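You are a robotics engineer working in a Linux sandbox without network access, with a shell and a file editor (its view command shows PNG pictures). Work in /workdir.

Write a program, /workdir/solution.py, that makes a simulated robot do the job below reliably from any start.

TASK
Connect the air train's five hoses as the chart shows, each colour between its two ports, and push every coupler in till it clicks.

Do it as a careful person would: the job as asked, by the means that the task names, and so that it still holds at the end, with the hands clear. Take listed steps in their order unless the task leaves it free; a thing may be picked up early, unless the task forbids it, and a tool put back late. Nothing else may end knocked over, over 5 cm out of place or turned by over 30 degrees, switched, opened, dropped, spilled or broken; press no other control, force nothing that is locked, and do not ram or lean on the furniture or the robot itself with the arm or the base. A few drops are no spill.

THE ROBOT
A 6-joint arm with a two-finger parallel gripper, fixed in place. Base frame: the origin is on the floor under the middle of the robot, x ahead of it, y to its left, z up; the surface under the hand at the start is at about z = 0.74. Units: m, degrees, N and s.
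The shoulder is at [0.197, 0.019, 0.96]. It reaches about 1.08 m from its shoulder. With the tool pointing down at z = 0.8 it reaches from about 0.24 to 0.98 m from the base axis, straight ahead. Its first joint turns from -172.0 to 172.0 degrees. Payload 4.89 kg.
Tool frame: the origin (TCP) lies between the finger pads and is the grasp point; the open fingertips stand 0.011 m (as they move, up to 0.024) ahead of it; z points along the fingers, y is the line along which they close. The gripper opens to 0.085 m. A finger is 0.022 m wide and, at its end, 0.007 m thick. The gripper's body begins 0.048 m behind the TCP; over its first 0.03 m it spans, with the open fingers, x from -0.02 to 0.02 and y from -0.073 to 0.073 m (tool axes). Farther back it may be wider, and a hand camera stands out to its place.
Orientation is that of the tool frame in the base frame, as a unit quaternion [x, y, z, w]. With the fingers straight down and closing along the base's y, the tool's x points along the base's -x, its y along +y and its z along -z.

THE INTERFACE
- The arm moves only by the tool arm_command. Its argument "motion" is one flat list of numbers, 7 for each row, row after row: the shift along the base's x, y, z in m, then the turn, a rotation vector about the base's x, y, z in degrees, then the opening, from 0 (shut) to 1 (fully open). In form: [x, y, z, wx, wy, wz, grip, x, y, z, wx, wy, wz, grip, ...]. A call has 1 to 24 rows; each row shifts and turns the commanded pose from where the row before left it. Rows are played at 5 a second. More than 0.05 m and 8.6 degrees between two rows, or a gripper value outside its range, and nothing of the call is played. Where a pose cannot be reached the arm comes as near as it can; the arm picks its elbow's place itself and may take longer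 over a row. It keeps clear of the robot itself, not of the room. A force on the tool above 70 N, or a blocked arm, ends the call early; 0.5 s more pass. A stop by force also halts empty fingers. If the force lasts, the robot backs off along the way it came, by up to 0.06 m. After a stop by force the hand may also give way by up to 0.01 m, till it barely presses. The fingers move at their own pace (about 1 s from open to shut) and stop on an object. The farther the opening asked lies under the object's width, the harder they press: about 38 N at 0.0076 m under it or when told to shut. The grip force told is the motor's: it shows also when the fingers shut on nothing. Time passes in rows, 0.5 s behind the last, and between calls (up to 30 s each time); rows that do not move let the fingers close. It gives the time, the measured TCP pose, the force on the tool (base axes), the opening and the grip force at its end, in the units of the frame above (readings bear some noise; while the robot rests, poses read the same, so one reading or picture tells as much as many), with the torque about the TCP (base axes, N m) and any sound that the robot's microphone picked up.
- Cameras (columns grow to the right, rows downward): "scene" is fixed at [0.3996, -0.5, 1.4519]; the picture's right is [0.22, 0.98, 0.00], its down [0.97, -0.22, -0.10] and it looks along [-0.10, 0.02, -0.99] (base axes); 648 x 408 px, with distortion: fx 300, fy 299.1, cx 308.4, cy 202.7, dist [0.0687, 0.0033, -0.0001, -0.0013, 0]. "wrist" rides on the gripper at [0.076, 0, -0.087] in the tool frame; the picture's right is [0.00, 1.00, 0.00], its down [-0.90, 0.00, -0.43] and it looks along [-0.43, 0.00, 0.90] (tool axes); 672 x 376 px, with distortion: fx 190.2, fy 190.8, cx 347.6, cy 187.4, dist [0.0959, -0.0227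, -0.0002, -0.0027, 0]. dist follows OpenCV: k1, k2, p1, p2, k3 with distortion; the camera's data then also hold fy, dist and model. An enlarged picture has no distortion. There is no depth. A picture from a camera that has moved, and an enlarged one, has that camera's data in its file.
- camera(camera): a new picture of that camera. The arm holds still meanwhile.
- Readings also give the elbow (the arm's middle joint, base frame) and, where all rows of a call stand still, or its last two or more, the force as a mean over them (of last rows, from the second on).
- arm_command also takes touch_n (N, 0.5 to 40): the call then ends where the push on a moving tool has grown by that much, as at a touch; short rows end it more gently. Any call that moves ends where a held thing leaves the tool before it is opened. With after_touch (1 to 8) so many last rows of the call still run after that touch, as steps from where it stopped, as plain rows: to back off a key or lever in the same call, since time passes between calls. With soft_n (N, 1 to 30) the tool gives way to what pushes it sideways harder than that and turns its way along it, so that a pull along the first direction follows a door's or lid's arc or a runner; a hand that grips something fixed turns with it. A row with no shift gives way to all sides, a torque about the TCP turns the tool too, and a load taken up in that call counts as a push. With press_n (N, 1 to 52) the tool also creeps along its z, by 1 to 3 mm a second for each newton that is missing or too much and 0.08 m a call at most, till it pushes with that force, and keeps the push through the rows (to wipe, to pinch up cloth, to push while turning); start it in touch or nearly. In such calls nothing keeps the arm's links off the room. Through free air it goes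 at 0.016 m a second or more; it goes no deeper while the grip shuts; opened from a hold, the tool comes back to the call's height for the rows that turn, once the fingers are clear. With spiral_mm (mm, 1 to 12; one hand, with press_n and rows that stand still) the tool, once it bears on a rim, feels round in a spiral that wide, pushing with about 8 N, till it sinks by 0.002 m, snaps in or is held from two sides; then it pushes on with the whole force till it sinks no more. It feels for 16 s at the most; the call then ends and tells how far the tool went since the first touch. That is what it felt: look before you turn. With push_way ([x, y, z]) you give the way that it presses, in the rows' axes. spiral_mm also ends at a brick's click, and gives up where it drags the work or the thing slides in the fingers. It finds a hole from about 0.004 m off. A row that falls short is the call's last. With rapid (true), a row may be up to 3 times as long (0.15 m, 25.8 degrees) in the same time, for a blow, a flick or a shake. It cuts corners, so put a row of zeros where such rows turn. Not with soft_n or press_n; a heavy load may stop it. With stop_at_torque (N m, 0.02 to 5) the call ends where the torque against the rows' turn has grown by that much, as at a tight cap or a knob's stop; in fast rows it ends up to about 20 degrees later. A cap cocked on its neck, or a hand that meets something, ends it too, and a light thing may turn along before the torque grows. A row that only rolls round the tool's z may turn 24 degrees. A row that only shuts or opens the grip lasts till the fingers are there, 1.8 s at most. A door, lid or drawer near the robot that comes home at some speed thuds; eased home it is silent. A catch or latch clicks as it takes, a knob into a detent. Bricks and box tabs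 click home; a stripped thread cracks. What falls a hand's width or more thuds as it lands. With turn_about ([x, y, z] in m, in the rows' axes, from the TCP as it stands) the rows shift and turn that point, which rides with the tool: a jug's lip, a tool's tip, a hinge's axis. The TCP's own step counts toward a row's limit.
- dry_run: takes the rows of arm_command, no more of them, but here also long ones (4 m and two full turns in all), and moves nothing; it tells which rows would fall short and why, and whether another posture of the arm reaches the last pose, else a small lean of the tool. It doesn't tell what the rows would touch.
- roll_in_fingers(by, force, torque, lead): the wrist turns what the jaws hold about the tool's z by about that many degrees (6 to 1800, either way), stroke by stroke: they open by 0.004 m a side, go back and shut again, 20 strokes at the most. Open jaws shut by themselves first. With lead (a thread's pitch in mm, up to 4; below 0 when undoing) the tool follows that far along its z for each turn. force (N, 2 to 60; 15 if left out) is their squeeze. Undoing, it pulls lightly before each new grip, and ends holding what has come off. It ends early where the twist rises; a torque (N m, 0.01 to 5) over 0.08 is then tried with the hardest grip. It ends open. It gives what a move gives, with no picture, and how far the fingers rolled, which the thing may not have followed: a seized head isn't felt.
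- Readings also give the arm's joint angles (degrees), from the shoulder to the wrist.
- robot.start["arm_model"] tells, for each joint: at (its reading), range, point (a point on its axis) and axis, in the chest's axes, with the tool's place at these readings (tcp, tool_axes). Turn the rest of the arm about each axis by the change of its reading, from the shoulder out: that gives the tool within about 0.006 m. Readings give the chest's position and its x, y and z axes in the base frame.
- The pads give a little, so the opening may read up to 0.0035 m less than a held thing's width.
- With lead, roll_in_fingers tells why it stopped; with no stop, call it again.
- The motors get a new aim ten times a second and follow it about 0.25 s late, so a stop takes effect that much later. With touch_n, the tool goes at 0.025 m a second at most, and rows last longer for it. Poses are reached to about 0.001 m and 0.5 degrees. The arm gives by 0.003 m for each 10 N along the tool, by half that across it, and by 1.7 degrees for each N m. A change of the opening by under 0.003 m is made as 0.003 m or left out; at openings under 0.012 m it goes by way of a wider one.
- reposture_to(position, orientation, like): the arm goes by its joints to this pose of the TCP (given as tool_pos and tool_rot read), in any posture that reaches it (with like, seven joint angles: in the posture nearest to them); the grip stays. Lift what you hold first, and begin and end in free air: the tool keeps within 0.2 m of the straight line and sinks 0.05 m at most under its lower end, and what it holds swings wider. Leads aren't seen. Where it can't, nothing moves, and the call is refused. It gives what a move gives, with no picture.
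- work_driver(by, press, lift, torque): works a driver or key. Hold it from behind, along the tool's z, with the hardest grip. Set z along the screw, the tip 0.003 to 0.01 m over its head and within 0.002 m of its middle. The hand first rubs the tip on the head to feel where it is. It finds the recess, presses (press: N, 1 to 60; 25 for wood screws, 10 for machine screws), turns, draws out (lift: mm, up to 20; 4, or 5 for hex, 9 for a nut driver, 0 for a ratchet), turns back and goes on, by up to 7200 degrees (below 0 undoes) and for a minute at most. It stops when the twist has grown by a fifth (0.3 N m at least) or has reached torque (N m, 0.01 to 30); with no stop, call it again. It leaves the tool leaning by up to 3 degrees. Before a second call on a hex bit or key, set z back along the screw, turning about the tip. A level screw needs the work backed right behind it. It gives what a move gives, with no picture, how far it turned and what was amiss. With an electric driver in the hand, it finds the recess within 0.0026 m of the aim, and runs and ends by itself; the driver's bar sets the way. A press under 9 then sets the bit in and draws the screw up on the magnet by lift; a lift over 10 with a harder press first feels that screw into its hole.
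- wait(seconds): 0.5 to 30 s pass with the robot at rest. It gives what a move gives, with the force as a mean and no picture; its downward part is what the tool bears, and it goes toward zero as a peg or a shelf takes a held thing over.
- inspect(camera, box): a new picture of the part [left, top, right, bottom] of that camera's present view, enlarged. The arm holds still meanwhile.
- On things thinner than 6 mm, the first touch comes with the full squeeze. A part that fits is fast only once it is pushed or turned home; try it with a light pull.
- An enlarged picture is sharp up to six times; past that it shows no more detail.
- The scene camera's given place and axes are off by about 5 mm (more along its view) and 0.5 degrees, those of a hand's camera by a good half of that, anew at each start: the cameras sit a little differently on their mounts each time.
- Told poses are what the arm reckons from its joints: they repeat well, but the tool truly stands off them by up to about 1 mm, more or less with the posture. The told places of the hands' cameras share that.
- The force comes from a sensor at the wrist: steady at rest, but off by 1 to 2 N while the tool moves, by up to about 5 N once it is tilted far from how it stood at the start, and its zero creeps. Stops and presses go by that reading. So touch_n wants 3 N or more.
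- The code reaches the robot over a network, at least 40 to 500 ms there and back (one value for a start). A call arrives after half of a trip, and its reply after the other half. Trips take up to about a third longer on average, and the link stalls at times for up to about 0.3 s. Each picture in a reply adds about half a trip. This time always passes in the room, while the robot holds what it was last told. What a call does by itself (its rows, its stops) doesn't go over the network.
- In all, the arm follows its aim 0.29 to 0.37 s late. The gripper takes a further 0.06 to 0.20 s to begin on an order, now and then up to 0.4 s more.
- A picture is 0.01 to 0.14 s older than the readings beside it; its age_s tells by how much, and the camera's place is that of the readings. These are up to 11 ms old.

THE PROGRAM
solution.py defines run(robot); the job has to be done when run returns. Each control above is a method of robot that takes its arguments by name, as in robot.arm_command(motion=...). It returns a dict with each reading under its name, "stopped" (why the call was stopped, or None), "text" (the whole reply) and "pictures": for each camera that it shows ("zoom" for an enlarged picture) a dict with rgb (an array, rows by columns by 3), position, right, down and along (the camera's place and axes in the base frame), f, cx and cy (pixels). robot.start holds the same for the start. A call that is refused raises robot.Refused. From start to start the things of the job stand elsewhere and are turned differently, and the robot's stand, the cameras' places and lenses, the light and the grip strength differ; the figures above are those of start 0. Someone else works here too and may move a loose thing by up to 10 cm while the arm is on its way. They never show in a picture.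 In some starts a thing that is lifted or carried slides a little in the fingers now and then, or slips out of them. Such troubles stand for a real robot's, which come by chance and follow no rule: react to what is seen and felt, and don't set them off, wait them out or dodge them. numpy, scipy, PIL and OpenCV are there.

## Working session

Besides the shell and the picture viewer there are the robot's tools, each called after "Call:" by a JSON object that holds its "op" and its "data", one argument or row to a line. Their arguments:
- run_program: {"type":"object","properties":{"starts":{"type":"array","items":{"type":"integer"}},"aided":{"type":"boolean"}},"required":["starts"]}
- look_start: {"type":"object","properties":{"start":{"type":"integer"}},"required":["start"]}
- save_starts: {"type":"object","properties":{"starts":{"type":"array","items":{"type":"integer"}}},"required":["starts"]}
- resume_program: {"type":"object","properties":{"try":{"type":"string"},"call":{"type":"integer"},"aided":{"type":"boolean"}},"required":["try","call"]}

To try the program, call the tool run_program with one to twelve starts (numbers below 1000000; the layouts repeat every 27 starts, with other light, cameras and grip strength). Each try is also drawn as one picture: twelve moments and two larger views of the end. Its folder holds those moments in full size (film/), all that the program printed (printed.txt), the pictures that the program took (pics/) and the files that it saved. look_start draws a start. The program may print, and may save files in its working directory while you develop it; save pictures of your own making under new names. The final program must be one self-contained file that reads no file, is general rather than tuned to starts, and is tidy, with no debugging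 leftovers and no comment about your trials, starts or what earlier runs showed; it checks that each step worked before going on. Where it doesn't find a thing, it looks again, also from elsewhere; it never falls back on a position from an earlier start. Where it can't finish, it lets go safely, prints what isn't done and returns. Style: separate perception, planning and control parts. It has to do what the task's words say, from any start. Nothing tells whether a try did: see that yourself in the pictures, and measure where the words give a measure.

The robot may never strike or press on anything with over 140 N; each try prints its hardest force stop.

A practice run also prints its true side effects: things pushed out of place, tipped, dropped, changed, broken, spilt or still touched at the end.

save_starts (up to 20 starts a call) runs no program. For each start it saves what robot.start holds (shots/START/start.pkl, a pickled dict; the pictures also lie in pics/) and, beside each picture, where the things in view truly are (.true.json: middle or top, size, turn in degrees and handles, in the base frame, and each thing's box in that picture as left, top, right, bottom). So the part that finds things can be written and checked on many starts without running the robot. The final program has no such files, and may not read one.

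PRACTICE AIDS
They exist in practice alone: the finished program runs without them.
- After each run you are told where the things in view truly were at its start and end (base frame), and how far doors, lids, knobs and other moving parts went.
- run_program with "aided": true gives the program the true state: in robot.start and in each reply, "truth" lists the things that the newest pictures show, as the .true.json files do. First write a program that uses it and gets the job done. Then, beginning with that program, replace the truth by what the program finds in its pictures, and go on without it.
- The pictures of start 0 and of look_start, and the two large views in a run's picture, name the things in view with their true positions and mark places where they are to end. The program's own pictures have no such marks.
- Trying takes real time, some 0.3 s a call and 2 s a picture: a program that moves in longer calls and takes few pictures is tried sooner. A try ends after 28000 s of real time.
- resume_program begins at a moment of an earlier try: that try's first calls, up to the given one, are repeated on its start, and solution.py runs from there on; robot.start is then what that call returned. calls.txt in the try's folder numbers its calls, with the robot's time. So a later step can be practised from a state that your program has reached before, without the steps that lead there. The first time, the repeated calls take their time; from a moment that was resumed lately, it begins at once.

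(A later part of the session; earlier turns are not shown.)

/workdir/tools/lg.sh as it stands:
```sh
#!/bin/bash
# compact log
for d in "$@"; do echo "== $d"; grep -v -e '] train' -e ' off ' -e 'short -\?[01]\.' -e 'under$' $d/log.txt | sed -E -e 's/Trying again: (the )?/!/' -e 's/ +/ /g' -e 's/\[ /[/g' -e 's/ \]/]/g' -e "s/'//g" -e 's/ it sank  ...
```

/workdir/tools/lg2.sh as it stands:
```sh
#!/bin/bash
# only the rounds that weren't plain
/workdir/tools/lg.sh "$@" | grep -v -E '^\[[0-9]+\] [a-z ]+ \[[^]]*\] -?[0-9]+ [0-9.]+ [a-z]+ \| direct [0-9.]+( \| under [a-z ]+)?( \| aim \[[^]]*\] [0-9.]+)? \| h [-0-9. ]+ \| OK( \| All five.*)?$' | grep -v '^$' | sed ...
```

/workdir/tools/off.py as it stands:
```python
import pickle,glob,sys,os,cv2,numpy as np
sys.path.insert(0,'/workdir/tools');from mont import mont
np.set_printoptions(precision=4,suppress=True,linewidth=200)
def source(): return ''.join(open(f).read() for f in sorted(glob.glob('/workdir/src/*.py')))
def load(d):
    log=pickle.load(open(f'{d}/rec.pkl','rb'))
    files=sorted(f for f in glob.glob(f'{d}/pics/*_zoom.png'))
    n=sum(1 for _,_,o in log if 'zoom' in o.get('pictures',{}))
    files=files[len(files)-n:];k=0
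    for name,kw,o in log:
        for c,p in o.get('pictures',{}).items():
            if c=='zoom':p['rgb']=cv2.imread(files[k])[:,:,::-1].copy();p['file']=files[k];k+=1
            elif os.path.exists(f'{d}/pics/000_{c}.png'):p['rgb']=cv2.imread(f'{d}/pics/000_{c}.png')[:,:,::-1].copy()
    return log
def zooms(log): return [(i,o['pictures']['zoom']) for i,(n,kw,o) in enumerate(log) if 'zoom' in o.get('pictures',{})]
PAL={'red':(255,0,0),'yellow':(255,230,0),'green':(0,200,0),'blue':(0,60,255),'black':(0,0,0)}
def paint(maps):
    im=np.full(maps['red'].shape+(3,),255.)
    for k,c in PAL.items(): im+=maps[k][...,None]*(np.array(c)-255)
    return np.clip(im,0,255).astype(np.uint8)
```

```bash
cd /workdir; cp -r src /tmp/src_v6; tools/lg2.sh runs/026_start27 | head -22;  tools/lg2.sh runs/026_start{33,42,38}; tools/lg.sh runs/026_start29 | tail -1 | cut -c1-400; grep port runs/026_start29/log.txt | tail -10 | tr '\n' ';'; python3 tools/seq.py runs/026_start27 /tmp/o.png 3 100 260
```

```text
== runs/026_start27
[88] green flowmeter out [-0.07 0.03] -75 0.96 rrbbgg | direct 0.81 | under red black | aim [-0.18 -0.06] 0.12 | h -0.7 13.3 0.71 | push [] [5.8 -1.6 5.3] | h -0.7 13.1 0.7 | OK
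[113] green cylinder in [-0.21 -0.07] -60 0.95 rrbbg | tight 0.82 | h -1.3 13.1 0.68 | OK
[166] red drier in [-0.21 -0.01] -135 0.84 r | no room | draw to [-0.24 0.02] -147 | no room | !there is no room to take the red hose.
[177] red drier in [-0.20 -0.01] -135 0.84 r | no room | draw to [-0.24 0.03] -147 | no room | !there is no room to take the red hose.
[188] red drier in [-0.20 -0.01] -135 0.83 r | draw to [-0.24 0.03] -147 | no room | no room | !there is no room to take the red hose.
[200] red drier in [-0.21 -0.01] -135 0.84 r | no room | draw to [-0.24 0.03] -147 | no room | !there is no room to take the red hose.
[211] red drier in [-0.20 -0.01] -135 0.84 r | no room | draw to [-0.24 0.03] -147 | no room | !there is no room to take the red hose.
[222] red drier in [-0.20 -0.01] -135 0.83 r | draw to [-0.24 0.03] -147 | no room | no room | !there is no room to take the red hose.
[233] red drier in [-0.21 -0.01] -135 0.85 r | no room | draw to [-0.24 0.03] -147 | no room | !there is no room to take the red hose.
[245] red drier in [-0.21 -0.01] -135 0.84 r | no room | draw to [-0.24 0.03] -147 | no room | !there is no room to take the red hose.
[256] red drier in [-0.20 -0.01] -135 0.84 r | draw to [-0.24 0.03] -147 | no room | no room | !there is no room to take the red hose.
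[267] red drier in [-0.21 -0.01] -135 0.83 r | no room | draw to [-0.24 0.03] -147 | no room | !there is no room to take the red hose.
[278] red drier in [-0.21 -0.01] -135 0.84 r | no room | draw to [-0.24 0.03] -147 | no room | !there is no room to take the red hose.
[289] red drier in [-0.20 -0.01] -135 0.85 r | draw to [-0.24 0.03] -147 | no room | no room | !there is no room to take the red hose.
[301] red drier in [-0.21 -0.01] -135 0.84 r | no room | draw to [-0.24 0.03] -147 | no room | !there is no room to take the red hose.
[312] red drier in [-0.21 -0.01] -135 0.83 r | no room | draw to [-0.24 0.03] -147 | no room | !there is no room to take the red hose.
[323] red drier in [-0.20 -0.01] -135 0.85 r | draw to [-0.24 0.03] -147 | no room | no room | !there is no room to take the red hose.
[335] red drier in [-0.21 -0.01] -135 0.84 r | no room | draw to [-0.24 0.02] -147 | no room | !there is no room to take the red hose.
[346] red drier in [-0.21 -0.01] -135 0.84 r | no room | draw to [-0.24 0.03] -147 | no room | !there is no room to take the red hose.
[357] red drier in [-0.21 -0.01] -135 0.84 r | draw to [-0.24 0.03] -147 | no room | no room | !there is no room to take the red hose.
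[368] red drier in [-0.20 -0.01] -135 0.84 r | no room | draw to [-0.24 0.03] -147 | no room | !there is no room to take the red hose.
== runs/026_start33
[88] red drier in [-0.10 0.00] -120 0.92 rrggkk | direct 0.82 | under blue | aim [-0.23 0.08] 0.04 | hoist stopped [-0.14 0.05 1.23] [3. -0.2 -4.7] stopped in row 20: the force on the tool changed b | !red hose is caught.
[105] red pump out [-0.12 0.06] -15 0.95 rrggkk | hose 55 [-0.21 -0.01] | tow [-0.21 0.16 0.77]
[122] black oil trap out [-0.25 0.22] -112 0.85 rrggkk | tight 0.84++ | aim [-0.10 0.06] 0.31 | h -1.6 12.8 0.77 | OK
[152] black gas counter in [-0.13 0.08] 45 0.94 rrggk | draw to [-0.09 0.04] 33 | hose 7 [-0.17 0.04]
[165] black gas counter in [-0.13 -0.10] -180 0.61 rrgk | !no black coupler lies where one seemed to.
[177] black gas counter in [-0.08 0.05] 38 0.89 rrgk | tight 0.83+ | under red | h -1.8 15.0 0.76 | OK
[197] red pump out [-0.01 0.19] -7 0.71 rrg | hose 61 [-0.22 0.02] | tow [-0.22 -0.15 0.77]
[233] red pump out [-0.19 -0.05] -90 0.94 rg | draw to [-0.23 0.02] -120 | hose 35 [-0.10 0.09]
[252] red pump out [-0.01 0.14] 23 0.94 rgg | draw to [-0.17 0.25] 74 | hose 4 [-0.05 0.13]
[282] green flowmeter out [-0.11 0.16] -127 0.71 gg | hose 16 [-0.05 0.24] | tow [-0.15 0.42 0.77]
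[298] green flowmeter out [-0.13 0.22] -120 0.71 gg | sliding 0.6 0.05 | gap 0.00 | !fingers closed on the wrong thing.
[312] green cylinder in [-0.15 0.20] -112 0.88 gg | hose 59 [-0.01 0.42] | tow [-0.15 0.5 0.77]
[349] green flowmeter out [-0.30 -0.02] 98 0.95 g | direct 0.8 | h -1. 13.2 0.68 | OK | port cylinder out -2.1 0.93
== runs/026_start42
[52] green cylinder in [-0.1 0.10] -90 0.91 rrbbggkk | tight 0.82+++++ | !fingers came down on something.
[84] green cylinder in [-0.1 0.10] -90 0.92 rrbbggkk | sliding 0.82 0.06 | gap 0.00 | !fingers closed on the wrong thing.
[98] green flowmeter out [-0.04 0.07] -90 0.9 rrbbggkk | rake [-0.03 0.10]
[107] green flowmeter out [-0.08 0.06] -90 0.93 rrbbggkk | tight 0.81 | aim [-0.13 -0.03] 0.25 | hoist stopped [-0.08 0.07 0.79] [0.5 0.4 0.4] stopped in row 4: the held thing left the tool; th | !green hose slipped out.
[175] red pump out [-0.11 -0.07] 15 0.94 rggkk | draw to [-0.27 0.01] 60 | hose 9 [-0.17 -0.08] | gap 0.00 | !fingers closed on the wrong thing.
[186] red pump out [-0.10 -0.06] 30 0.67 rggkk | draw to [-0.26 0.01] 72 | hose 40 [-0.27 -0.19]
[205] red pump out [-0.22 -0.19] -180 0.55 rgkk | !no red coupler lies where one seemed to.
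[221] anew red drier in | aim [-0.28 0.10] 0.46 | h -2.2 11.2 0.67 | OK
[257] black oil trap out [-0.21 0.01] -75 0.86 ggkk | draw to [-0.26 0.04] -87 | hose 3 [-0.21 0.04]
[306] green flowmeter out [-0.00 0.01] -67 0.73 g | rake [-0.04 0.09] | short 5.9
[315] green cylinder in [-0.08 0.00] -45 0.83 gg | tight 0.79++++ | under red black blue | aim [-0.21 -0.03] 0.45 | h -2.5 12.9 0.67 | OK
[355] green flowmeter out [-0.25 -0.04] 83 0.97 g | draw to [-0.19 -0.06] 68 | hose 5 [-0.26 -0.08]
== runs/026_start38
[52] yellow oil trap in [-0.13 -0.15] 68 0.93 rrggyykk | draw to [-0.18 -0.14] 80 | hose 3 [-0.14 -0.18]
[65] yellow oil trap in [-0.18 -0.14] 75 0.96 rrggyykk | direct 0.87 | aim [-0.18 -0.25] 0.0 | hoist stopped [-0.18 -0.14 0.78] [-0.6 -0.7 0.] stopped in row 3: the held thing left the tool; th | !yellow hose slipped out.
[76] yellow cylinder out [-0.08 -0.17] 68 0.9 rrggyykk | draw to [-0.14 -0.21] 77 | hose 3 [-0.10 -0.20]
[89] green flowmeter out [-0.08 0.11] -67 0.96 rrggyykk | direct 0.82 | under blue | aim [-0.23 -0.08] 0.04 | hoist stopped [-0.09 0.11 0.92] [-1.1 0.2 -4.] stopped in row 17: the force on the tool changed b | !green hose is caught.
[102] green flowmeter out [-0.08 0.10] -82 0.93 rrggyykk | hose 51 [-0.15 0.35] | tow [-0.15 0.5 0.77]
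[117] green cylinder in [-0.17 0.23] -82 0.93 rrggyykk | tight 0.85+++++ | !fingers came down on something.
[223] black oil trap out [-0.26 0.15] -112 0.93 yykk | direct 0.84 | aim [-0.18 0.13] 0.13 | hoist stopped [-0.26 0.15 0.80] [-1.6 0.2 0.4] stopped in row 4: the held thing left the tool; th | !black hose slipped out.
[271] yellow oil trap in [-0.18 -0.18] 75 0.98 yy | direct 0.87 | aim [-0.18 -0.25] 0.0 | hoist stopped [-0.18 -0.19 0.84] [-1.4 0.1 -0.5] stopped in row 8: the held thing left the tool; th | !yellow hose slipped out.
[302] yellow cylinder out [-0.22 -0.26] -75 0.99 y | direct 0.88 | h -0.6 15.9 0.92 | OK | port cylinder out -2.2 0.93
[212] red pump out [-0.26 0.09] 82 0.98 r | direct 0.82 | h -4. 13.6 0.67 | OK | port cylinder out -2.0 0.93 | port oil trap in -2.1 0.93 | All five hoses are connected and clicked home. | cpu 32.7
[227]    port cylinder out -2.0 0.93;[229]    port cylinder in 0.5 0.74;[231]    port drier out -0.6 0.71;[233]    port drier in -1.0 0.73;[235]    port oil trap out -0.7 0.79;[237]    port oil trap in -2.1 0.93;[239]    port pump out -0.9 0.75;[241]    port flowmeter out -0.6 0.74;[243]    port flowmeter in -0.7 0.72;[245]    port gas counter in -1.0 0.78;
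```

View /tmp/o.png

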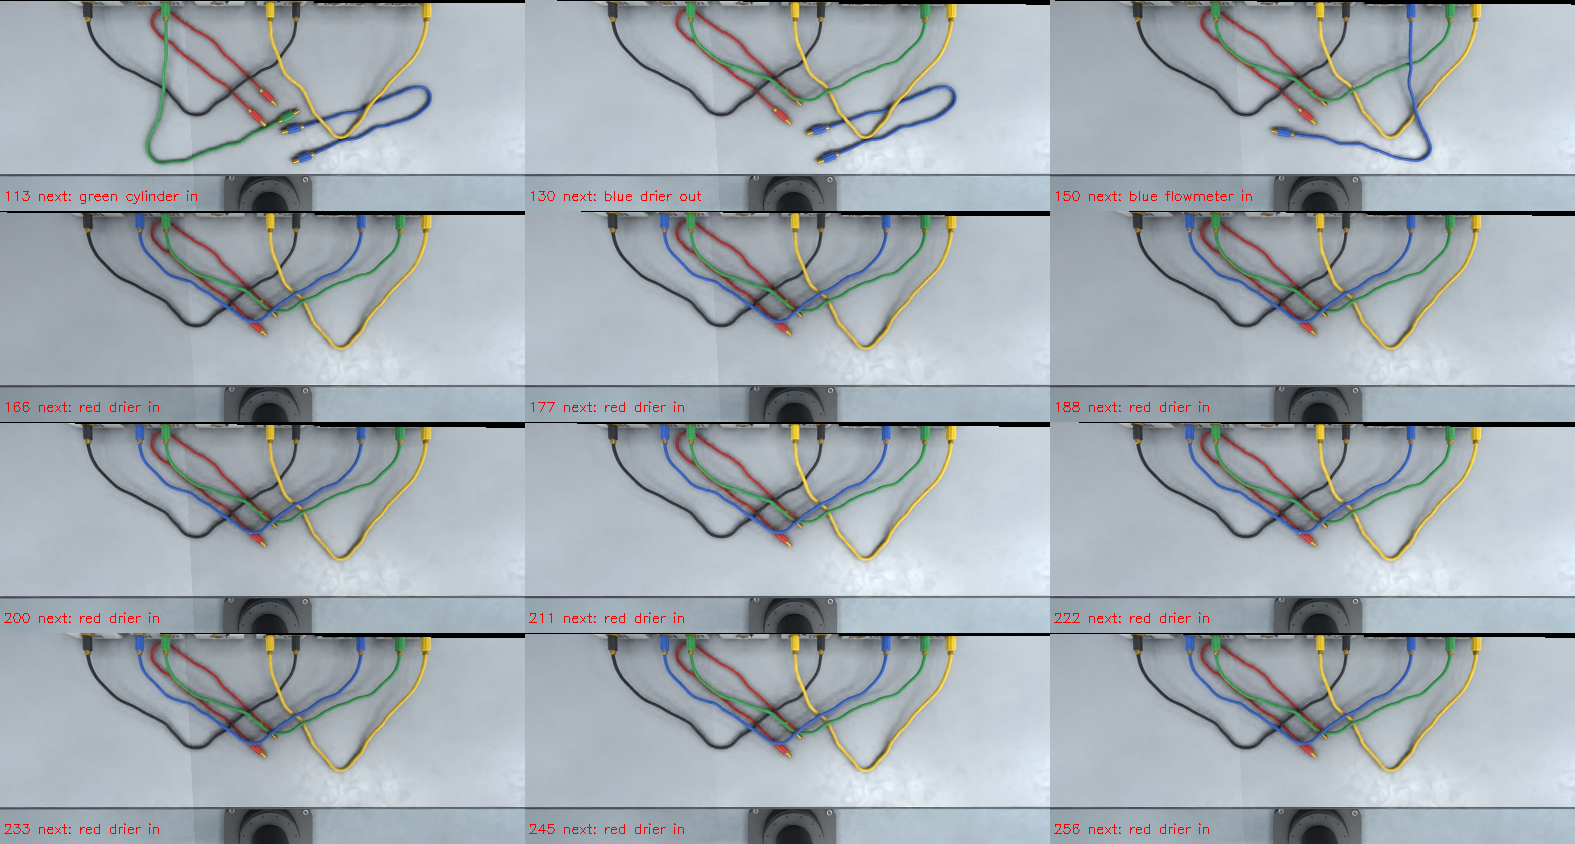

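```bash
cd /workdir && wc -l src/*.py && cat src/00_head.py src/10_view.py
```

```text
  170 src/00_head.py
  139 src/10_view.py
  107 src/20_map.py
  194 src/25_fit.py
  354 src/30_plan.py
  117 src/40_arm.py
  505 src/50_job.py
 1586 total
"""Connect the five hoses of the air train as its chart shows.

The program works from the hand camera alone. It finds the row of ports and
calibrates the camera on it. Then, coupler by coupler, it surveys the bench,
picks a coupler that the fingers can reach (or first draws one clear by its
hose), carries it to its port, pushes it in until it snaps and checks its seat.

Parts: 1 the job and its geometry, 2 perception, 3 planning, 4 control, 5 the job's steps.
"""
from dataclasses import dataclass, replace
from functools import cached_property
from itertools import combinations, permutations

import cv2
import numpy as np
from scipy import ndimage
from scipy.optimize import least_squares
from scipy.spatial.transform import Rotation
from scipy.special import expit

# ----------------------------------------------------------------------------
# 1. The job and its geometry (m, degrees, N)
# ----------------------------------------------------------------------------

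CHART = {
    "red": ("pump out", "drier in"),
    "blue": ("drier out", "flowmeter in"),
    "green": ("flowmeter out", "cylinder in"),
    "yellow": ("cylinder out", "oil trap in"),
    "black": ("oil trap out", "gas counter in"),
}
# The train's build: how far each port lies to the left of the middle of the row.
PORTS = {
    "gas counter in": 0.300, "flowmeter in": 0.204, "flowmeter out": 0.156, "pump out": 0.060,
    "oil trap in": -0.036, "oil trap out": -0.084, "drier in": -0.156, "drier out": -0.204,
    "cylinder in": -0.276, "cylinder out": -0.324,
}
BENCH_Z = 0.74
PORT_Z = BENCH_Z + 0.042
PORT_LENGTH = 0.0115
TRAIN_HALF_LENGTH = 0.348
BENCH_DEPTH = 0.33
BENCH_HALF_WIDTH = 0.58

# A coupler's parts along its axis, from the middle of its sleeve: (from, to, radius).
TAIL = (-0.020, -0.013, 0.005)
SLEEVE = (-0.013, 0.013, 0.0074)
NOSE = (0.013, 0.027, 0.004)
HOSE_RADIUS = 0.0035
HOSE_LENGTH = 0.555
# A hose is a springy U: two stiff legs of this length, which hinge at its bend.
LEG = 0.27

FULL_OPENING = 0.085
FINGER_REACH = 0.0235
FINGER_HALF_WIDTH = 0.011
FINGER_THICKNESS = 0.007
FIRST_JOINT = np.array([0.06, 0.0])
WRIST_OFFSET = 0.134
CAMERA_IN_TOOL = np.array([0.076, 0.0, -0.087])

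UP = np.array([0.0, 0.0, 1.0])


def direction(heading, pitch=0.0):
    """Unit vector for a heading and a pitch (nose up is positive)."""
    h, p = np.radians([heading, pitch])
    return np.array([np.cos(h) * np.cos(p), np.sin(h) * np.cos(p), np.sin(p)])


def heading_of(vector):
    return float(np.degrees(np.arctan2(vector[1], vector[0])))


def wrapped(angle):
    return (angle + 180.0) % 360.0 - 180.0


def unit(vector):
    return vector / np.linalg.norm(vector, axis=-1, keepdims=True)


@dataclass
class Pose:
    """A pose of the hand: fingers down, tilted towards the heading and rolled about it.
    They close across the heading, and the camera is behind them."""
    position: np.ndarray
    heading: float
    tilt: float = 0.0
    roll: float = 0.0

    @staticmethod
    def of(position, axes):
        heading, roll, lean = Rotation.from_matrix(axes * [-1, 1, -1]).as_euler("ZXY", degrees=True)
        return Pose(position, heading, -lean, roll)

    @property
    def axes(self):
        turned = Rotation.from_euler("ZXY", [self.heading, self.roll, -self.tilt], degrees=True)
        return turned.as_matrix() * [-1, 1, -1]

    @property
    def wrist_turn(self):
        """The heading as seen from the arm; the wrist's stop lies near 180."""
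        return wrapped(self.heading - arm_heading(self.position))

    def shifted(self, by):
        return replace(self, position=self.position + by)

    def at_height(self, z):
        return self.shifted(UP * (z - self.position[2]))

    def way_to(self, goal, step, turn):
        """Even steps to the goal that don't take the wrist through its stop."""
        swing = (goal.wrist_turn - self.wrist_turn
                 + wrapped(arm_heading(goal.position) - arm_heading(self.position)))
        shift = goal.position - self.position
        angles = np.array([swing, goal.tilt - self.tilt, goal.roll - self.roll])
        count = int(max(1, np.ceil(np.linalg.norm(shift) / step), np.ceil(np.linalg.norm(angles) / turn)))
        return [Pose(self.position + shift * share, *([self.heading, self.tilt, self.roll] + angles * share))
                for share in np.arange(1, count + 1) / count]


def arm_heading(position):
    """The heading of the arm's plane while the hand is at this place; the wrist stands off to its left."""
    spoke = position[:2] - FIRST_JOINT
    return heading_of(spoke) - np.degrees(np.arcsin(min(WRIST_OFFSET / np.linalg.norm(spoke), 1.0)))


@dataclass
class Train:
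    """The row of units. Its own axes: ahead (into the ports), left and up."""
    middle: np.ndarray
    heading: float

    @property
    def axes(self):
        return np.column_stack([direction(self.heading), direction(self.heading + 90.0), UP])

    def place(self, ahead, left, z):
        return np.append(self.middle, 0.0) + self.axes @ [ahead, left, z]

    def local(self, points):
        return (np.asarray(points) - np.append(self.middle, 0.0)) @ self.axes

    def port(self, name):
        """The middle of the port's mouth."""
        return self.place(0.0, PORTS[name], PORT_Z)


@dataclass
class Coupler:
    colour: str
    centre: np.ndarray
    heading: float
    pitch: float = 0.0
    score: float = 0.0

    @property
    def axis(self):
        return direction(self.heading, self.pitch)

    def at(self, along):
        return self.centre + along * self.axis

    def is_near(self, other, reach):
        """Of the same colour, within reach and pointing much the same way."""
        return (self.colour == other.colour and np.linalg.norm(self.centre[:2] - other.centre[:2]) < reach
                and abs(wrapped(self.heading - other.heading)) < 40.0)


# ----------------------------------------------------------------------------
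# 2. Perception
# ----------------------------------------------------------------------------

class View:
    """An undistorted picture and its camera. `mount` corrects the camera's told
    place (3 shifts) and axes (a rotation vector), both in the camera's axes."""

    def __init__(self, picture, mount=np.zeros(6)):
        self.picture = picture
        told = np.column_stack([picture["right"], picture["down"], picture["along"]])
        self.origin = np.asarray(picture["position"]) + told @ mount[:3]
        self.axes = told @ Rotation.from_rotvec(mount[3:]).as_matrix()
        self.focal = picture["f"]
        self.centre = np.array([picture["cx"], picture["cy"]])
        self.size = np.array(picture["rgb"].shape[1::-1])

    def project(self, points):
        seen = (points - self.origin) @ self.axes
        return self.centre + self.focal * seen[..., :2] / np.maximum(seen[..., 2:], 1e-3)

    def shows(self, points, margin=2):
        pixels = self.project(points)
        return np.all((pixels >= margin) & (pixels < self.size - margin), axis=-1)

    def rays(self, pixels):
        flat = (pixels - self.centre) / self.focal
        return unit(np.concatenate([flat, np.ones_like(flat[..., :1])], axis=-1) @ self.axes.T)

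    def on_level(self, pixels, z):
        rays = self.rays(pixels)
        return self.origin + rays * (z - self.origin[2]) / np.minimum(rays[..., 2:], -1e-3)

    def sample(self, image, points):
        """The image's values at a 2-D array of points in the room."""
        pixels = self.project(points).astype(np.float32)
        return cv2.remap(image, pixels[..., 0], pixels[..., 1], cv2.INTER_LINEAR)

    @cached_property
    def balanced(self):
        """The picture scaled so that the grey bench reads (1, 1, 1)."""
        image = cv2.GaussianBlur(self.picture["rgb"].astype(np.float32), (0, 0), 0.7)
        pixels = image[::4, ::4].reshape(-1, 3)
        top = pixels.max(axis=1)
        plain = (np.ptp(pixels, axis=1) < 0.3 * top) & (top > 0.5 * np.percentile(top, 85))
        return image / np.maximum(np.median(pixels[plain] if plain.any() else pixels, axis=0), 1.0)

    @cached_property
    def colours(self):
        """For each paint, how surely every pixel shows it (0 to 1). Brass counts as yellow."""
        hue, saturation, value = cv2.split(cv2.cvtColor(self.balanced, cv2.COLOR_RGB2HSV))

        def paint(middle, spread, least):
            return (expit((spread - np.abs(wrapped(hue - middle))) / 2.5)
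                    * expit((saturation - least) / 0.04) * expit((saturation * value - 0.10) / 0.02))

        maps = {"red": paint(358, 20, 0.40), "yellow": paint(45, 23, 0.40),
                "green": paint(130, 35, 0.33), "blue": paint(220, 22, 0.36)}
        maps["black"] = expit((0.52 - value) / 0.04) * np.clip(1.0 - sum(maps.values()), 0.0, 1.0)
        return {name: sure.astype(np.float32) for name, sure in maps.items()}


def find_train(view):
    """The pose of the port pattern among the picture's brass spots, or None."""
    count, _, stats, middles = cv2.connectedComponentsWithStats(
        (view.colours["yellow"] > 0.5).astype(np.uint8))
    if count < 2:
        return None
    spots = view.on_level(middles[1:], PORT_Z)
    scale = np.abs((spots - view.origin) @ view.axes[:, 2]) / view.focal
    area = stats[1:, cv2.CC_STAT_AREA] * scale ** 2
    spots = spots[(area > 6e-5) & (area < 1.2e-3) & (np.linalg.norm(spots[:, :2], axis=1) < 1.3), :2]
    lefts = np.array(list(PORTS.values()))
    best, best_score = None, 6.5
    for i, first in enumerate(spots):
        for second in spots[:i]:
            span = np.linalg.norm(first - second)
            if span < 0.2:
                continue
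            left = (first - second) / span
            if first[0] * left[1] - first[1] * left[0] < 0:
                left = -left
            reach = (first - second) @ left
            for k, m in zip(*np.nonzero(np.abs(lefts[:, None] - lefts - reach) < 0.015)):
                middle = (first + second - (lefts[k] + lefts[m]) * left) / 2
                misses = np.linalg.norm(middle + lefts[:, None, None] * left - spots, axis=2).min(axis=1)
                score = np.sum(np.clip(1 - (misses / 0.018) ** 2, 0, 1))
                if score > best_score:
                    ahead = np.array([left[1], -left[0]])
                    best_score = score
                    best = Train(middle - ahead * PORT_LENGTH / 2, heading_of(ahead))
    return best


def find_bore(view, train, name, reach):
    """The pixel of a port's open bore within `reach` of where it is expected, or None."""
    mouth, cell = train.port(name), 0.0004
    if not view.shows(mouth, margin=12):
        return None
    steps = np.arange(-reach - 0.011, reach + 0.011, cell)
    grid = mouth + steps[None, :, None] * train.axes[:, 1] + steps[:, None, None] * UP
    patch = view.sample(view.balanced, grid)
    yellowness = patch[..., :2].mean(axis=2) - patch[..., 2]
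    brass = np.clip(yellowness / max(0.6 * np.percentile(yellowness, 95), 0.1), 0.0, 1.0)
    radius = np.hypot(*np.mgrid[-25:26, -25:26]) * cell
    ring, bore = (radius > 0.0063) & (radius < 0.0095), radius < 0.0035
    fit = cv2.matchTemplate(brass, (ring / ring.sum() - bore / bore.sum()).astype(np.float32), cv2.TM_CCORR)
    row, column = np.unravel_index(fit.argmax(), fit.shape)
    window = np.s_[row:row + 51, column:column + 51]
    if fit[row, column] < 0.5 or np.percentile(brass[window][ring], 10) < 0.5:
        return None
    weight = np.clip(0.7 - brass[window], 0, None) * (radius < 0.0072)
    if weight.sum() < 1.0:
        return None
    return view.project(np.tensordot(weight, grid[window], 2) / weight.sum())


def calibrate(pictures, train):
    """Fit the train's pose and the camera's mount to the bores in several pictures.
    Gives (train, mount), or None where too few bores are seen or they don't agree."""
    def misfit(values):
        fitted, mount = Train(values[:2], values[2]), values[3:]
        views = [View(picture, mount) for picture in pictures]
        errors = [(views[i].project(fitted.port(name)) - pixel) / views[i].focal / 0.002
                  for i, name, pixel in sightings]
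        return np.concatenate(errors + [mount[:3] / 0.002, mount[3:] / 0.004])

    sightings = [(i, name, find_bore(view, train, name, 0.016))
                 for i, view in enumerate(map(View, pictures)) for name in PORTS]
    sightings = [sighting for sighting in sightings if sighting[2] is not None]
    if len(sightings) < 12 or len({name for _, name, _ in sightings}) < 7:
        return None
    start = np.concatenate([train.middle, [train.heading], np.zeros(6)])
    result = least_squares(misfit, start, loss="soft_l1", f_scale=2.0, x_scale="jac")
    if np.median(np.abs(result.fun[:2 * len(sightings)])) > 1.5:
        return None
    return Train(result.x[:2], result.x[2]), result.x[3:]
```

```bash
cd /workdir && cat src/20_map.py src/25_fit.py
```

```text
class BenchMap:
    """The paints lying on a part of the bench, seen straight from above in the train's axes."""
    LEVEL = BENCH_Z + 0.006

    def __init__(self, views, train, ahead, left, cell=0.001):
        self.train, self.cell, self.eye = train, cell, views[0].origin
        self.corner = np.array([ahead[0], left[0]])
        rows, columns = np.meshgrid(np.arange(*ahead, cell), np.arange(*left, cell), indexing="ij")
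        local = np.stack([rows, columns, np.full_like(rows, self.LEVEL)], axis=-1)
        points = train.place(0, 0, 0) + local @ train.axes.T
        self.seen = np.zeros(rows.shape, bool)
        self.paint = {colour: np.zeros(rows.shape, np.float32) for colour in CHART}
        for view in views:
            fresh = view.shows(points) & ~self.seen & (rows < 0.008)
            for colour, layer in self.paint.items():
                layer[fresh] = view.sample(view.colours[colour], points)[fresh]
            self.seen |= fresh
        self.paint["black"][rows < 0.006 - BENCH_DEPTH] = 0.0
        self.taken = np.clip(sum(self.paint.values()), 0.0, 1.0)

    @cached_property
    def hoses(self):
        """The paints without the couplers' brass, which shows as specks of yellow."""
        labels, _ = ndimage.label(self.paint["yellow"] > 0.5)
        large = np.bincount(labels.ravel()) * self.cell ** 2 > 3.3e-4
        return self.paint | {"yellow": self.paint["yellow"] * large[labels]}

    def cells(self, points):
        return ((points[..., :2] - self.train.middle) @ self.train.axes[:2, :2] - self.corner) / self.cell

    def read(self, layer, points):
        """The layer's values at these points (x, y, ...) of the room."""
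        return ndimage.map_coordinates(layer, np.moveaxis(self.cells(points), -1, 0), order=1, output=np.float32)

    def cast(self, points, z):
        """Where things at these points (x, y, ...) and this height show on the map."""
        return self.eye[:2] + (points[..., :2] - self.eye[:2]) * (self.eye[2] - self.LEVEL) / (self.eye[2] - z)

    def point(self, row, column):
        return self.train.place(*(self.corner + self.cell * np.array([row, column])), BENCH_Z + SLEEVE[2])


def patch(along, across, step=0.002):
    """Points (along, across) that fill a rectangle."""
    spans = [np.linspace(low, high, max(2, round((high - low) / step) + 1)) for low, high in (along, across)]
    return np.stack(np.meshgrid(*spans), axis=-1).reshape(-1, 2)


def both_sides(points):
    return np.vstack([points, points * [1, -1]])


def laid_out(points, centres, headings):
    """Points (along, across) put at each of the centres and headings."""
    angle = np.radians(headings)[..., None]
    along, across = points.T
    return np.asarray(centres)[..., None, :2] + np.stack(
        [along * np.cos(angle) - across * np.sin(angle), along * np.sin(angle) + across * np.cos(angle)], axis=-1)


def coupler_scores(bench, colour, centres, headings):
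    """How well couplers of this colour at these places fit the map (about 1 at best)."""
    own, brass = bench.paint[colour], bench.paint["yellow"]
    others = np.clip(bench.taken - own - (brass if colour != "yellow" else 0), 0.0, 1.0)

    def share(layer, points):
        return bench.read(layer, laid_out(points, centres, headings)).mean(axis=-1)

    def shown(layer, points):
        return share(layer, points) + 0.6 * share(others, points)

    sleeve = patch((-0.010, 0.010), (-0.006, 0.006), 0.003)
    nose = patch((0.018, 0.025), (-0.002, 0.002))
    tail = patch((-0.0185, -0.0165), (-0.002, 0.002))
    hose = patch((-0.034, -0.026), (-0.001, 0.001))
    beside = both_sides(np.vstack([patch((0.019, 0.027), (0.0075, 0.0085)), patch((-0.028, -0.020), (0.008, 0.009)),
                                   patch((-0.008, 0.008), (0.0115, 0.0125), 0.004)]))
    beyond = patch((0.033, 0.037), (-0.002, 0.002))
    score = (0.45 * shown(own, sleeve) + 0.3 * shown(brass, nose) + 0.1 * shown(brass, tail)
             + 0.15 * shown(own, hose) - 0.25 * share(own, beside)
             - (0.3 if colour == "yellow" else 0.05) * share(own, beyond))
    if colour != "yellow":
        score -= 0.2 * share(brass, hose) + 0.2 * share(brass, beyond) * share(brass, beside)
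    return score * (share(own, sleeve) > 0.4) * (share(brass, nose) + share(brass, tail) > 0.3)


def find_couplers(bench, colour, least):
    """The couplers of one colour that lie on the map, the surest first."""
    width = ndimage.uniform_filter(bench.paint[colour], round(0.013 / bench.cell))
    near_brass = ndimage.maximum_filter(bench.paint["yellow"], round(0.04 / bench.cell)) > 0.5
    stride = round(0.002 / bench.cell)
    cells = np.argwhere(((width > 0.5) & near_brass)[::stride, ::stride]) * stride
    if not len(cells):
        return []
    centres = np.array([bench.point(*cell) for cell in cells])
    headings = np.arange(0.0, 360.0, 7.5)
    scores = coupler_scores(bench, colour, centres[:, None], headings[None])
    found = []
    while scores.max() > least:
        index, turn = np.unravel_index(scores.argmax(), scores.shape)
        best = Coupler(colour, centres[index], headings[turn], score=float(scores.max()))
        found.append(best)
        along, across = ((centres - best.centre) @ np.column_stack([best.axis, np.cross(UP, best.axis)])).T
        scores[(np.abs(along) < 0.026) & (np.abs(across) < 0.012)] = 0.0
    return found


TRAIL_STEP = 0.005


def trace_hose(bench, coupler, length):
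    """Follow a hose on the map from its coupler's tail, also where other things cross it."""
    own = ndimage.gaussian_filter(bench.paint[coupler.colour], 0.0015 / bench.cell)
    guide = own + 0.5 * np.clip(bench.taken - bench.paint[coupler.colour], 0.0, 1.0)
    feeler = patch((0.003, 0.018), (-0.001, 0.001), 0.003)
    turns = np.arange(-32.0, 33.0, 4.0)
    trail, heading, hidden = [coupler.at(TAIL[0])], coupler.heading + 180.0, 0
    while len(trail) * TRAIL_STEP < length and hidden < 8:
        support = bench.read(guide, laid_out(feeler, trail[-1], heading + turns)).mean(axis=-1)
        if support.max() < 0.3:
            break
        heading += turns[np.argmax(support - 0.003 * np.abs(turns))]
        trail.append(trail[-1] + TRAIL_STEP * direction(heading))
        hidden = 0 if bench.read(own, trail[-1][None])[0] > 0.4 else hidden + 1
    return np.array(trail[:len(trail) - hidden])


def lying_over(bench, coupler, length):
    """The colours that cross over a coupler or over this much of its hose."""
    line = np.vstack([np.linspace(coupler.at(0.01), coupler.at(-0.01), 5), trace_hose(bench, coupler, length)[2:]])
    line = np.vstack([line, line[-1] + np.arange(1, 5)[:, None] * (line[-1] - line[-2])])
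    hidden = bench.read(bench.paint[coupler.colour], line) < 0.3
    return {colour for colour, layer in bench.hoses.items() if np.any(hidden & (bench.read(layer, line) > 0.7))}


def follow_from_port(bench, colour, port):
    """The loose end of a hose that sits in this port, from where its trail on the map ends:
    the coupler as it would lie there, and the trail back from it."""
    sleeve = bench.train.port(port) - SLEEVE[1] * bench.train.axes[:, 0]
    plugged = Coupler(colour, np.append(bench.cast(sleeve, PORT_Z), BENCH_Z + SLEEVE[2]), bench.train.heading)
    trail = trace_hose(bench, plugged, HOSE_LENGTH)[::-1]
    if len(trail) < 10:
        return None, trail
    heading = heading_of(trail[0] - trail[5])
    rest = HOSE_LENGTH - TRAIL_STEP * len(trail) - TAIL[0]
    return Coupler(colour, trail[0] + rest * direction(heading), heading), trail


def snapped(bench, colour, trail):
    """A trail from another map, set on the hose as this map shows it."""
    own = ndimage.gaussian_filter(bench.paint[colour], 0.002 / bench.cell)
    across = unit(np.cross(UP, np.gradient(trail, axis=0)))
    asides = np.arange(-0.016, 0.0161, 0.0005)
    support = bench.read(own, trail[:, None] + asides[:, None] * across[:, None])
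    best = np.argmax(ndimage.gaussian_filter1d(support, 1.0, axis=0) - 8.0 * np.abs(asides), axis=1)
    return trail + asides[best, None] * across


def find_obstacles(bench, coupler, trail):
    """Where the map shows something other than this coupler and this stretch of its hose.
    The shadows that line things don't count."""
    def band(line, radius):
        mask = np.zeros(bench.seen.shape, np.uint8)
        cells = np.round(bench.cells(np.array(line))[:, ::-1]).astype(np.int32)
        return cv2.polylines(mask, [cells], False, 1, round(2 * (radius + 0.0025) / bench.cell)) > 0

    tail, sleeve, nose = [band([coupler.at(start + 0.002), coupler.at(end - 0.002)], radius)
                          for start, end, radius in (TAIL, SLEEVE, NOSE)]
    own = tail | sleeve | nose | band(trail, HOSE_RADIUS)
    lining = ndimage.distance_transform_edt(bench.taken - bench.paint["black"] < 0.5) * bench.cell < 0.003
    excused = dict.fromkeys(CHART, False) | {"yellow": tail | nose, "black": own | lining}
    excused[coupler.colour] = excused[coupler.colour] | own
    things = np.any([(layer > 0.55) > excused[colour] for colour, layer in bench.paint.items()], axis=0) | ~bench.seen
    return ndimage.binary_opening(things, np.ones((4, 4))).astype(np.uint8)


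def silhouette_depths(origin, rays, coupler, parts):
    """How far inside the outline of each part (a cylinder on the coupler's axis) each ray passes."""
    offset = origin - coupler.centre
    cosine = rays @ coupler.axis
    sine = np.sqrt(np.maximum(1.0 - cosine ** 2, 1e-4))
    aside = np.abs(np.cross(rays, coupler.axis) @ offset) / sine
    along = offset @ coupler.axis + cosine * (cosine * (offset @ coupler.axis) - rays @ offset) / sine ** 2
    depths = []
    for start, end, radius in parts:
        chord = np.sqrt(np.maximum(radius ** 2 - aside ** 2, 0.0)) * np.abs(cosine)
        depths.append(np.minimum(radius - aside, chord + sine * np.minimum(along - start, end - along)))
    return depths


class CouplerModel:
    """Compares the pixels round a coupler with what a coupler in a given pose would show.
    `port` is the (mouth, heading) of a port near by, whose brass mustn't be taken for the coupler's."""
    PARTS = [(-0.034, TAIL[0], HOSE_RADIUS), TAIL, SLEEVE, NOSE]

    def __init__(self, view, near, margin, port=None):
        self.colour = near.colour
        self.origin = view.origin
        distance = (near.centre - view.origin) @ view.axes[:, 2]
        stride = max(1, round(0.0005 * view.focal / distance))
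        self.pixel_mm = 1000 * stride * distance / view.focal
        pixels = np.stack(np.meshgrid(*[np.arange(0, size, stride) for size in view.size]), axis=-1).reshape(-1, 2)
        rays = view.rays(pixels.astype(float))
        inside = np.max(silhouette_depths(self.origin, rays, near, self.PARTS[1:]), axis=0) > -margin
        off_port = np.ones(len(rays), bool)
        if port is not None:
            off_port = silhouette_depths(self.origin, rays, Coupler("", *port), [(0.0, 0.014, 0.013)])[0] < 0
            between_pads = silhouette_depths(self.origin, rays, near, [(-0.1, 0.1, 0.006)])[0] > 0
            inside &= off_port & between_pads | (near.colour != "yellow")
        self.rays, self.brass_counts, (columns, rows) = rays[inside], off_port[inside], pixels[inside].T
        paints = {colour: layer[rows, columns] for colour, layer in view.colours.items()}
        self.brass = cv2.morphologyEx(view.colours["yellow"], cv2.MORPH_CLOSE, np.ones((5, 5)))[rows, columns]
        self.own = paints[near.colour]
        self.open = 1.0 - np.clip(sum(paints[colour] for colour in ("red", "green", "blue")
                                      if colour != near.colour), 0.0, 1.0) * 0.7

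    def drawn(self, coupler, blur, swell):
        """How much paint and how much brass each pixel would show."""
        depths = silhouette_depths(self.origin, self.rays, coupler, self.PARTS)
        eye = (self.origin - coupler.centre) @ coupler.axis
        paint, brass, free = 0.0, 0.0, 1.0
        for part, depth in sorted(zip(self.PARTS, depths), key=lambda pair: abs(eye - np.mean(pair[0][:2]))):
            cover = free * expit((depth + swell) / blur)
            free = free - cover
            paint, brass = (paint, brass + cover) if part in (TAIL, NOSE) else (paint + cover, brass)
        return paint, brass

    def errors(self, coupler, blur, swell=0.0):
        paint, brass = self.drawn(coupler, blur, swell)
        if self.colour == "yellow":
            errors = [paint + brass - self.brass]
        elif self.colour == "black":
            errors = [(brass - self.brass) * self.brass_counts, 0.5 * paint * (1.0 - self.own)]
        else:
            errors = [(brass - self.brass) * self.brass_counts, paint - self.own]
        return (np.array(errors) * self.open).ravel() * self.pixel_mm

    def agreement(self, coupler):
        """The share of the coupler that shows as it should."""
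        paint, brass = self.drawn(coupler, 0.0003, 0.0)
        paint_seen = np.sum(paint * self.own) / max(np.sum(paint), 1.0)
        brass = brass * self.brass_counts
        brass_seen = np.sum(brass * self.brass) / max(np.sum(brass), 1.0)
        return float(min(paint_seen + 0.15, brass_seen)) * (np.sum(paint) * self.pixel_mm ** 2 > 150)


def nudged(coupler, change):
    """The coupler shifted (along, to the left, up) and turned (heading, pitch).
    A pitched coupler has rocked on to an edge of its sleeve, which raises it."""
    along, left, up, heading, pitch = change[:5]
    up = up + SLEEVE[1] * np.sin(np.radians(np.hypot(pitch, 1.0) - 1.0))
    shift = along * direction(coupler.heading) + left * direction(coupler.heading + 90.0) + up * UP
    return replace(coupler, centre=coupler.centre + shift,
                   heading=coupler.heading + heading, pitch=coupler.pitch + pitch)


def fit_coupler(view, guess, spread, starts=((0, 0, 0, 0, 0),), port=None):
    """Refine a coupler's pose in a close view. `spread` tells how far each of the five
    figures of nudged() may be off, `starts` where to begin. Its score is its agreement."""
    spread, starts = np.append(spread, 0.0003), np.array(starts, float)
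    model = CouplerModel(view, guess, 0.005 + np.abs(starts[:, :3]).max(), port)
    if len(model.rays) < 100:
        return replace(guess, score=0.0)
    costs = [np.sum(model.errors(nudged(guess, start), 0.001) ** 2) + np.sum((start / spread[:5]) ** 2)
             for start in starts]
    scaled = np.append(starts[np.argmin(costs)], 0.0) / spread
    for blur, margin in ((0.0008, 0.004), (0.0003, 0.002)):
        model = CouplerModel(view, nudged(guess, scaled * spread), margin, port)

        def misfit(step):
            change = (scaled + step) * spread
            return np.append(model.errors(nudged(guess, change), blur, change[5]), scaled + step)

        scaled = scaled + least_squares(misfit, np.zeros(6), max_nfev=25).x
    fitted = nudged(guess, scaled * spread)
    return replace(fitted, score=model.agreement(fitted))


def fit_lying(view, guess):
    return fit_coupler(view, guess, (0.005, 0.003, 0.0005, 6.0, 1.0))


def fit_held(view, guess, port):
    starts = [(along, 0, 0, 0, pitch) for along in np.arange(-0.009, 0.0121, 0.003) for pitch in range(-20, 11, 5)]
    return fit_coupler(view, guess, (0.005, 0.0015, 0.0003, 0.7, 8.0), starts, port)


def port_state(view, train, name, colour):
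    """'empty', 'home', 'partly in' or 'unclear'."""
    if find_bore(view, train, name, 0.004) is not None:
        return "empty"
    home = Coupler(colour, train.port(name) - SLEEVE[1] * train.axes[:, 0], train.heading)
    fitted = fit_coupler(view, home, (0.006, 0.001, 0.0003, 2.0, 1.0),
                         [(-out, 0, 0, 0, 0) for out in np.arange(0, 0.013, 0.002)], (train.port(name), train.heading))
    out = (home.centre - fitted.centre) @ train.axes[:, 0]
    print("   port", name, round(out * 1e3, 1), round(fitted.score, 2))  # DEV
    if fitted.score < 0.5:
        return "unclear"
    return "home" if out < 0.0022 else "partly in"
```

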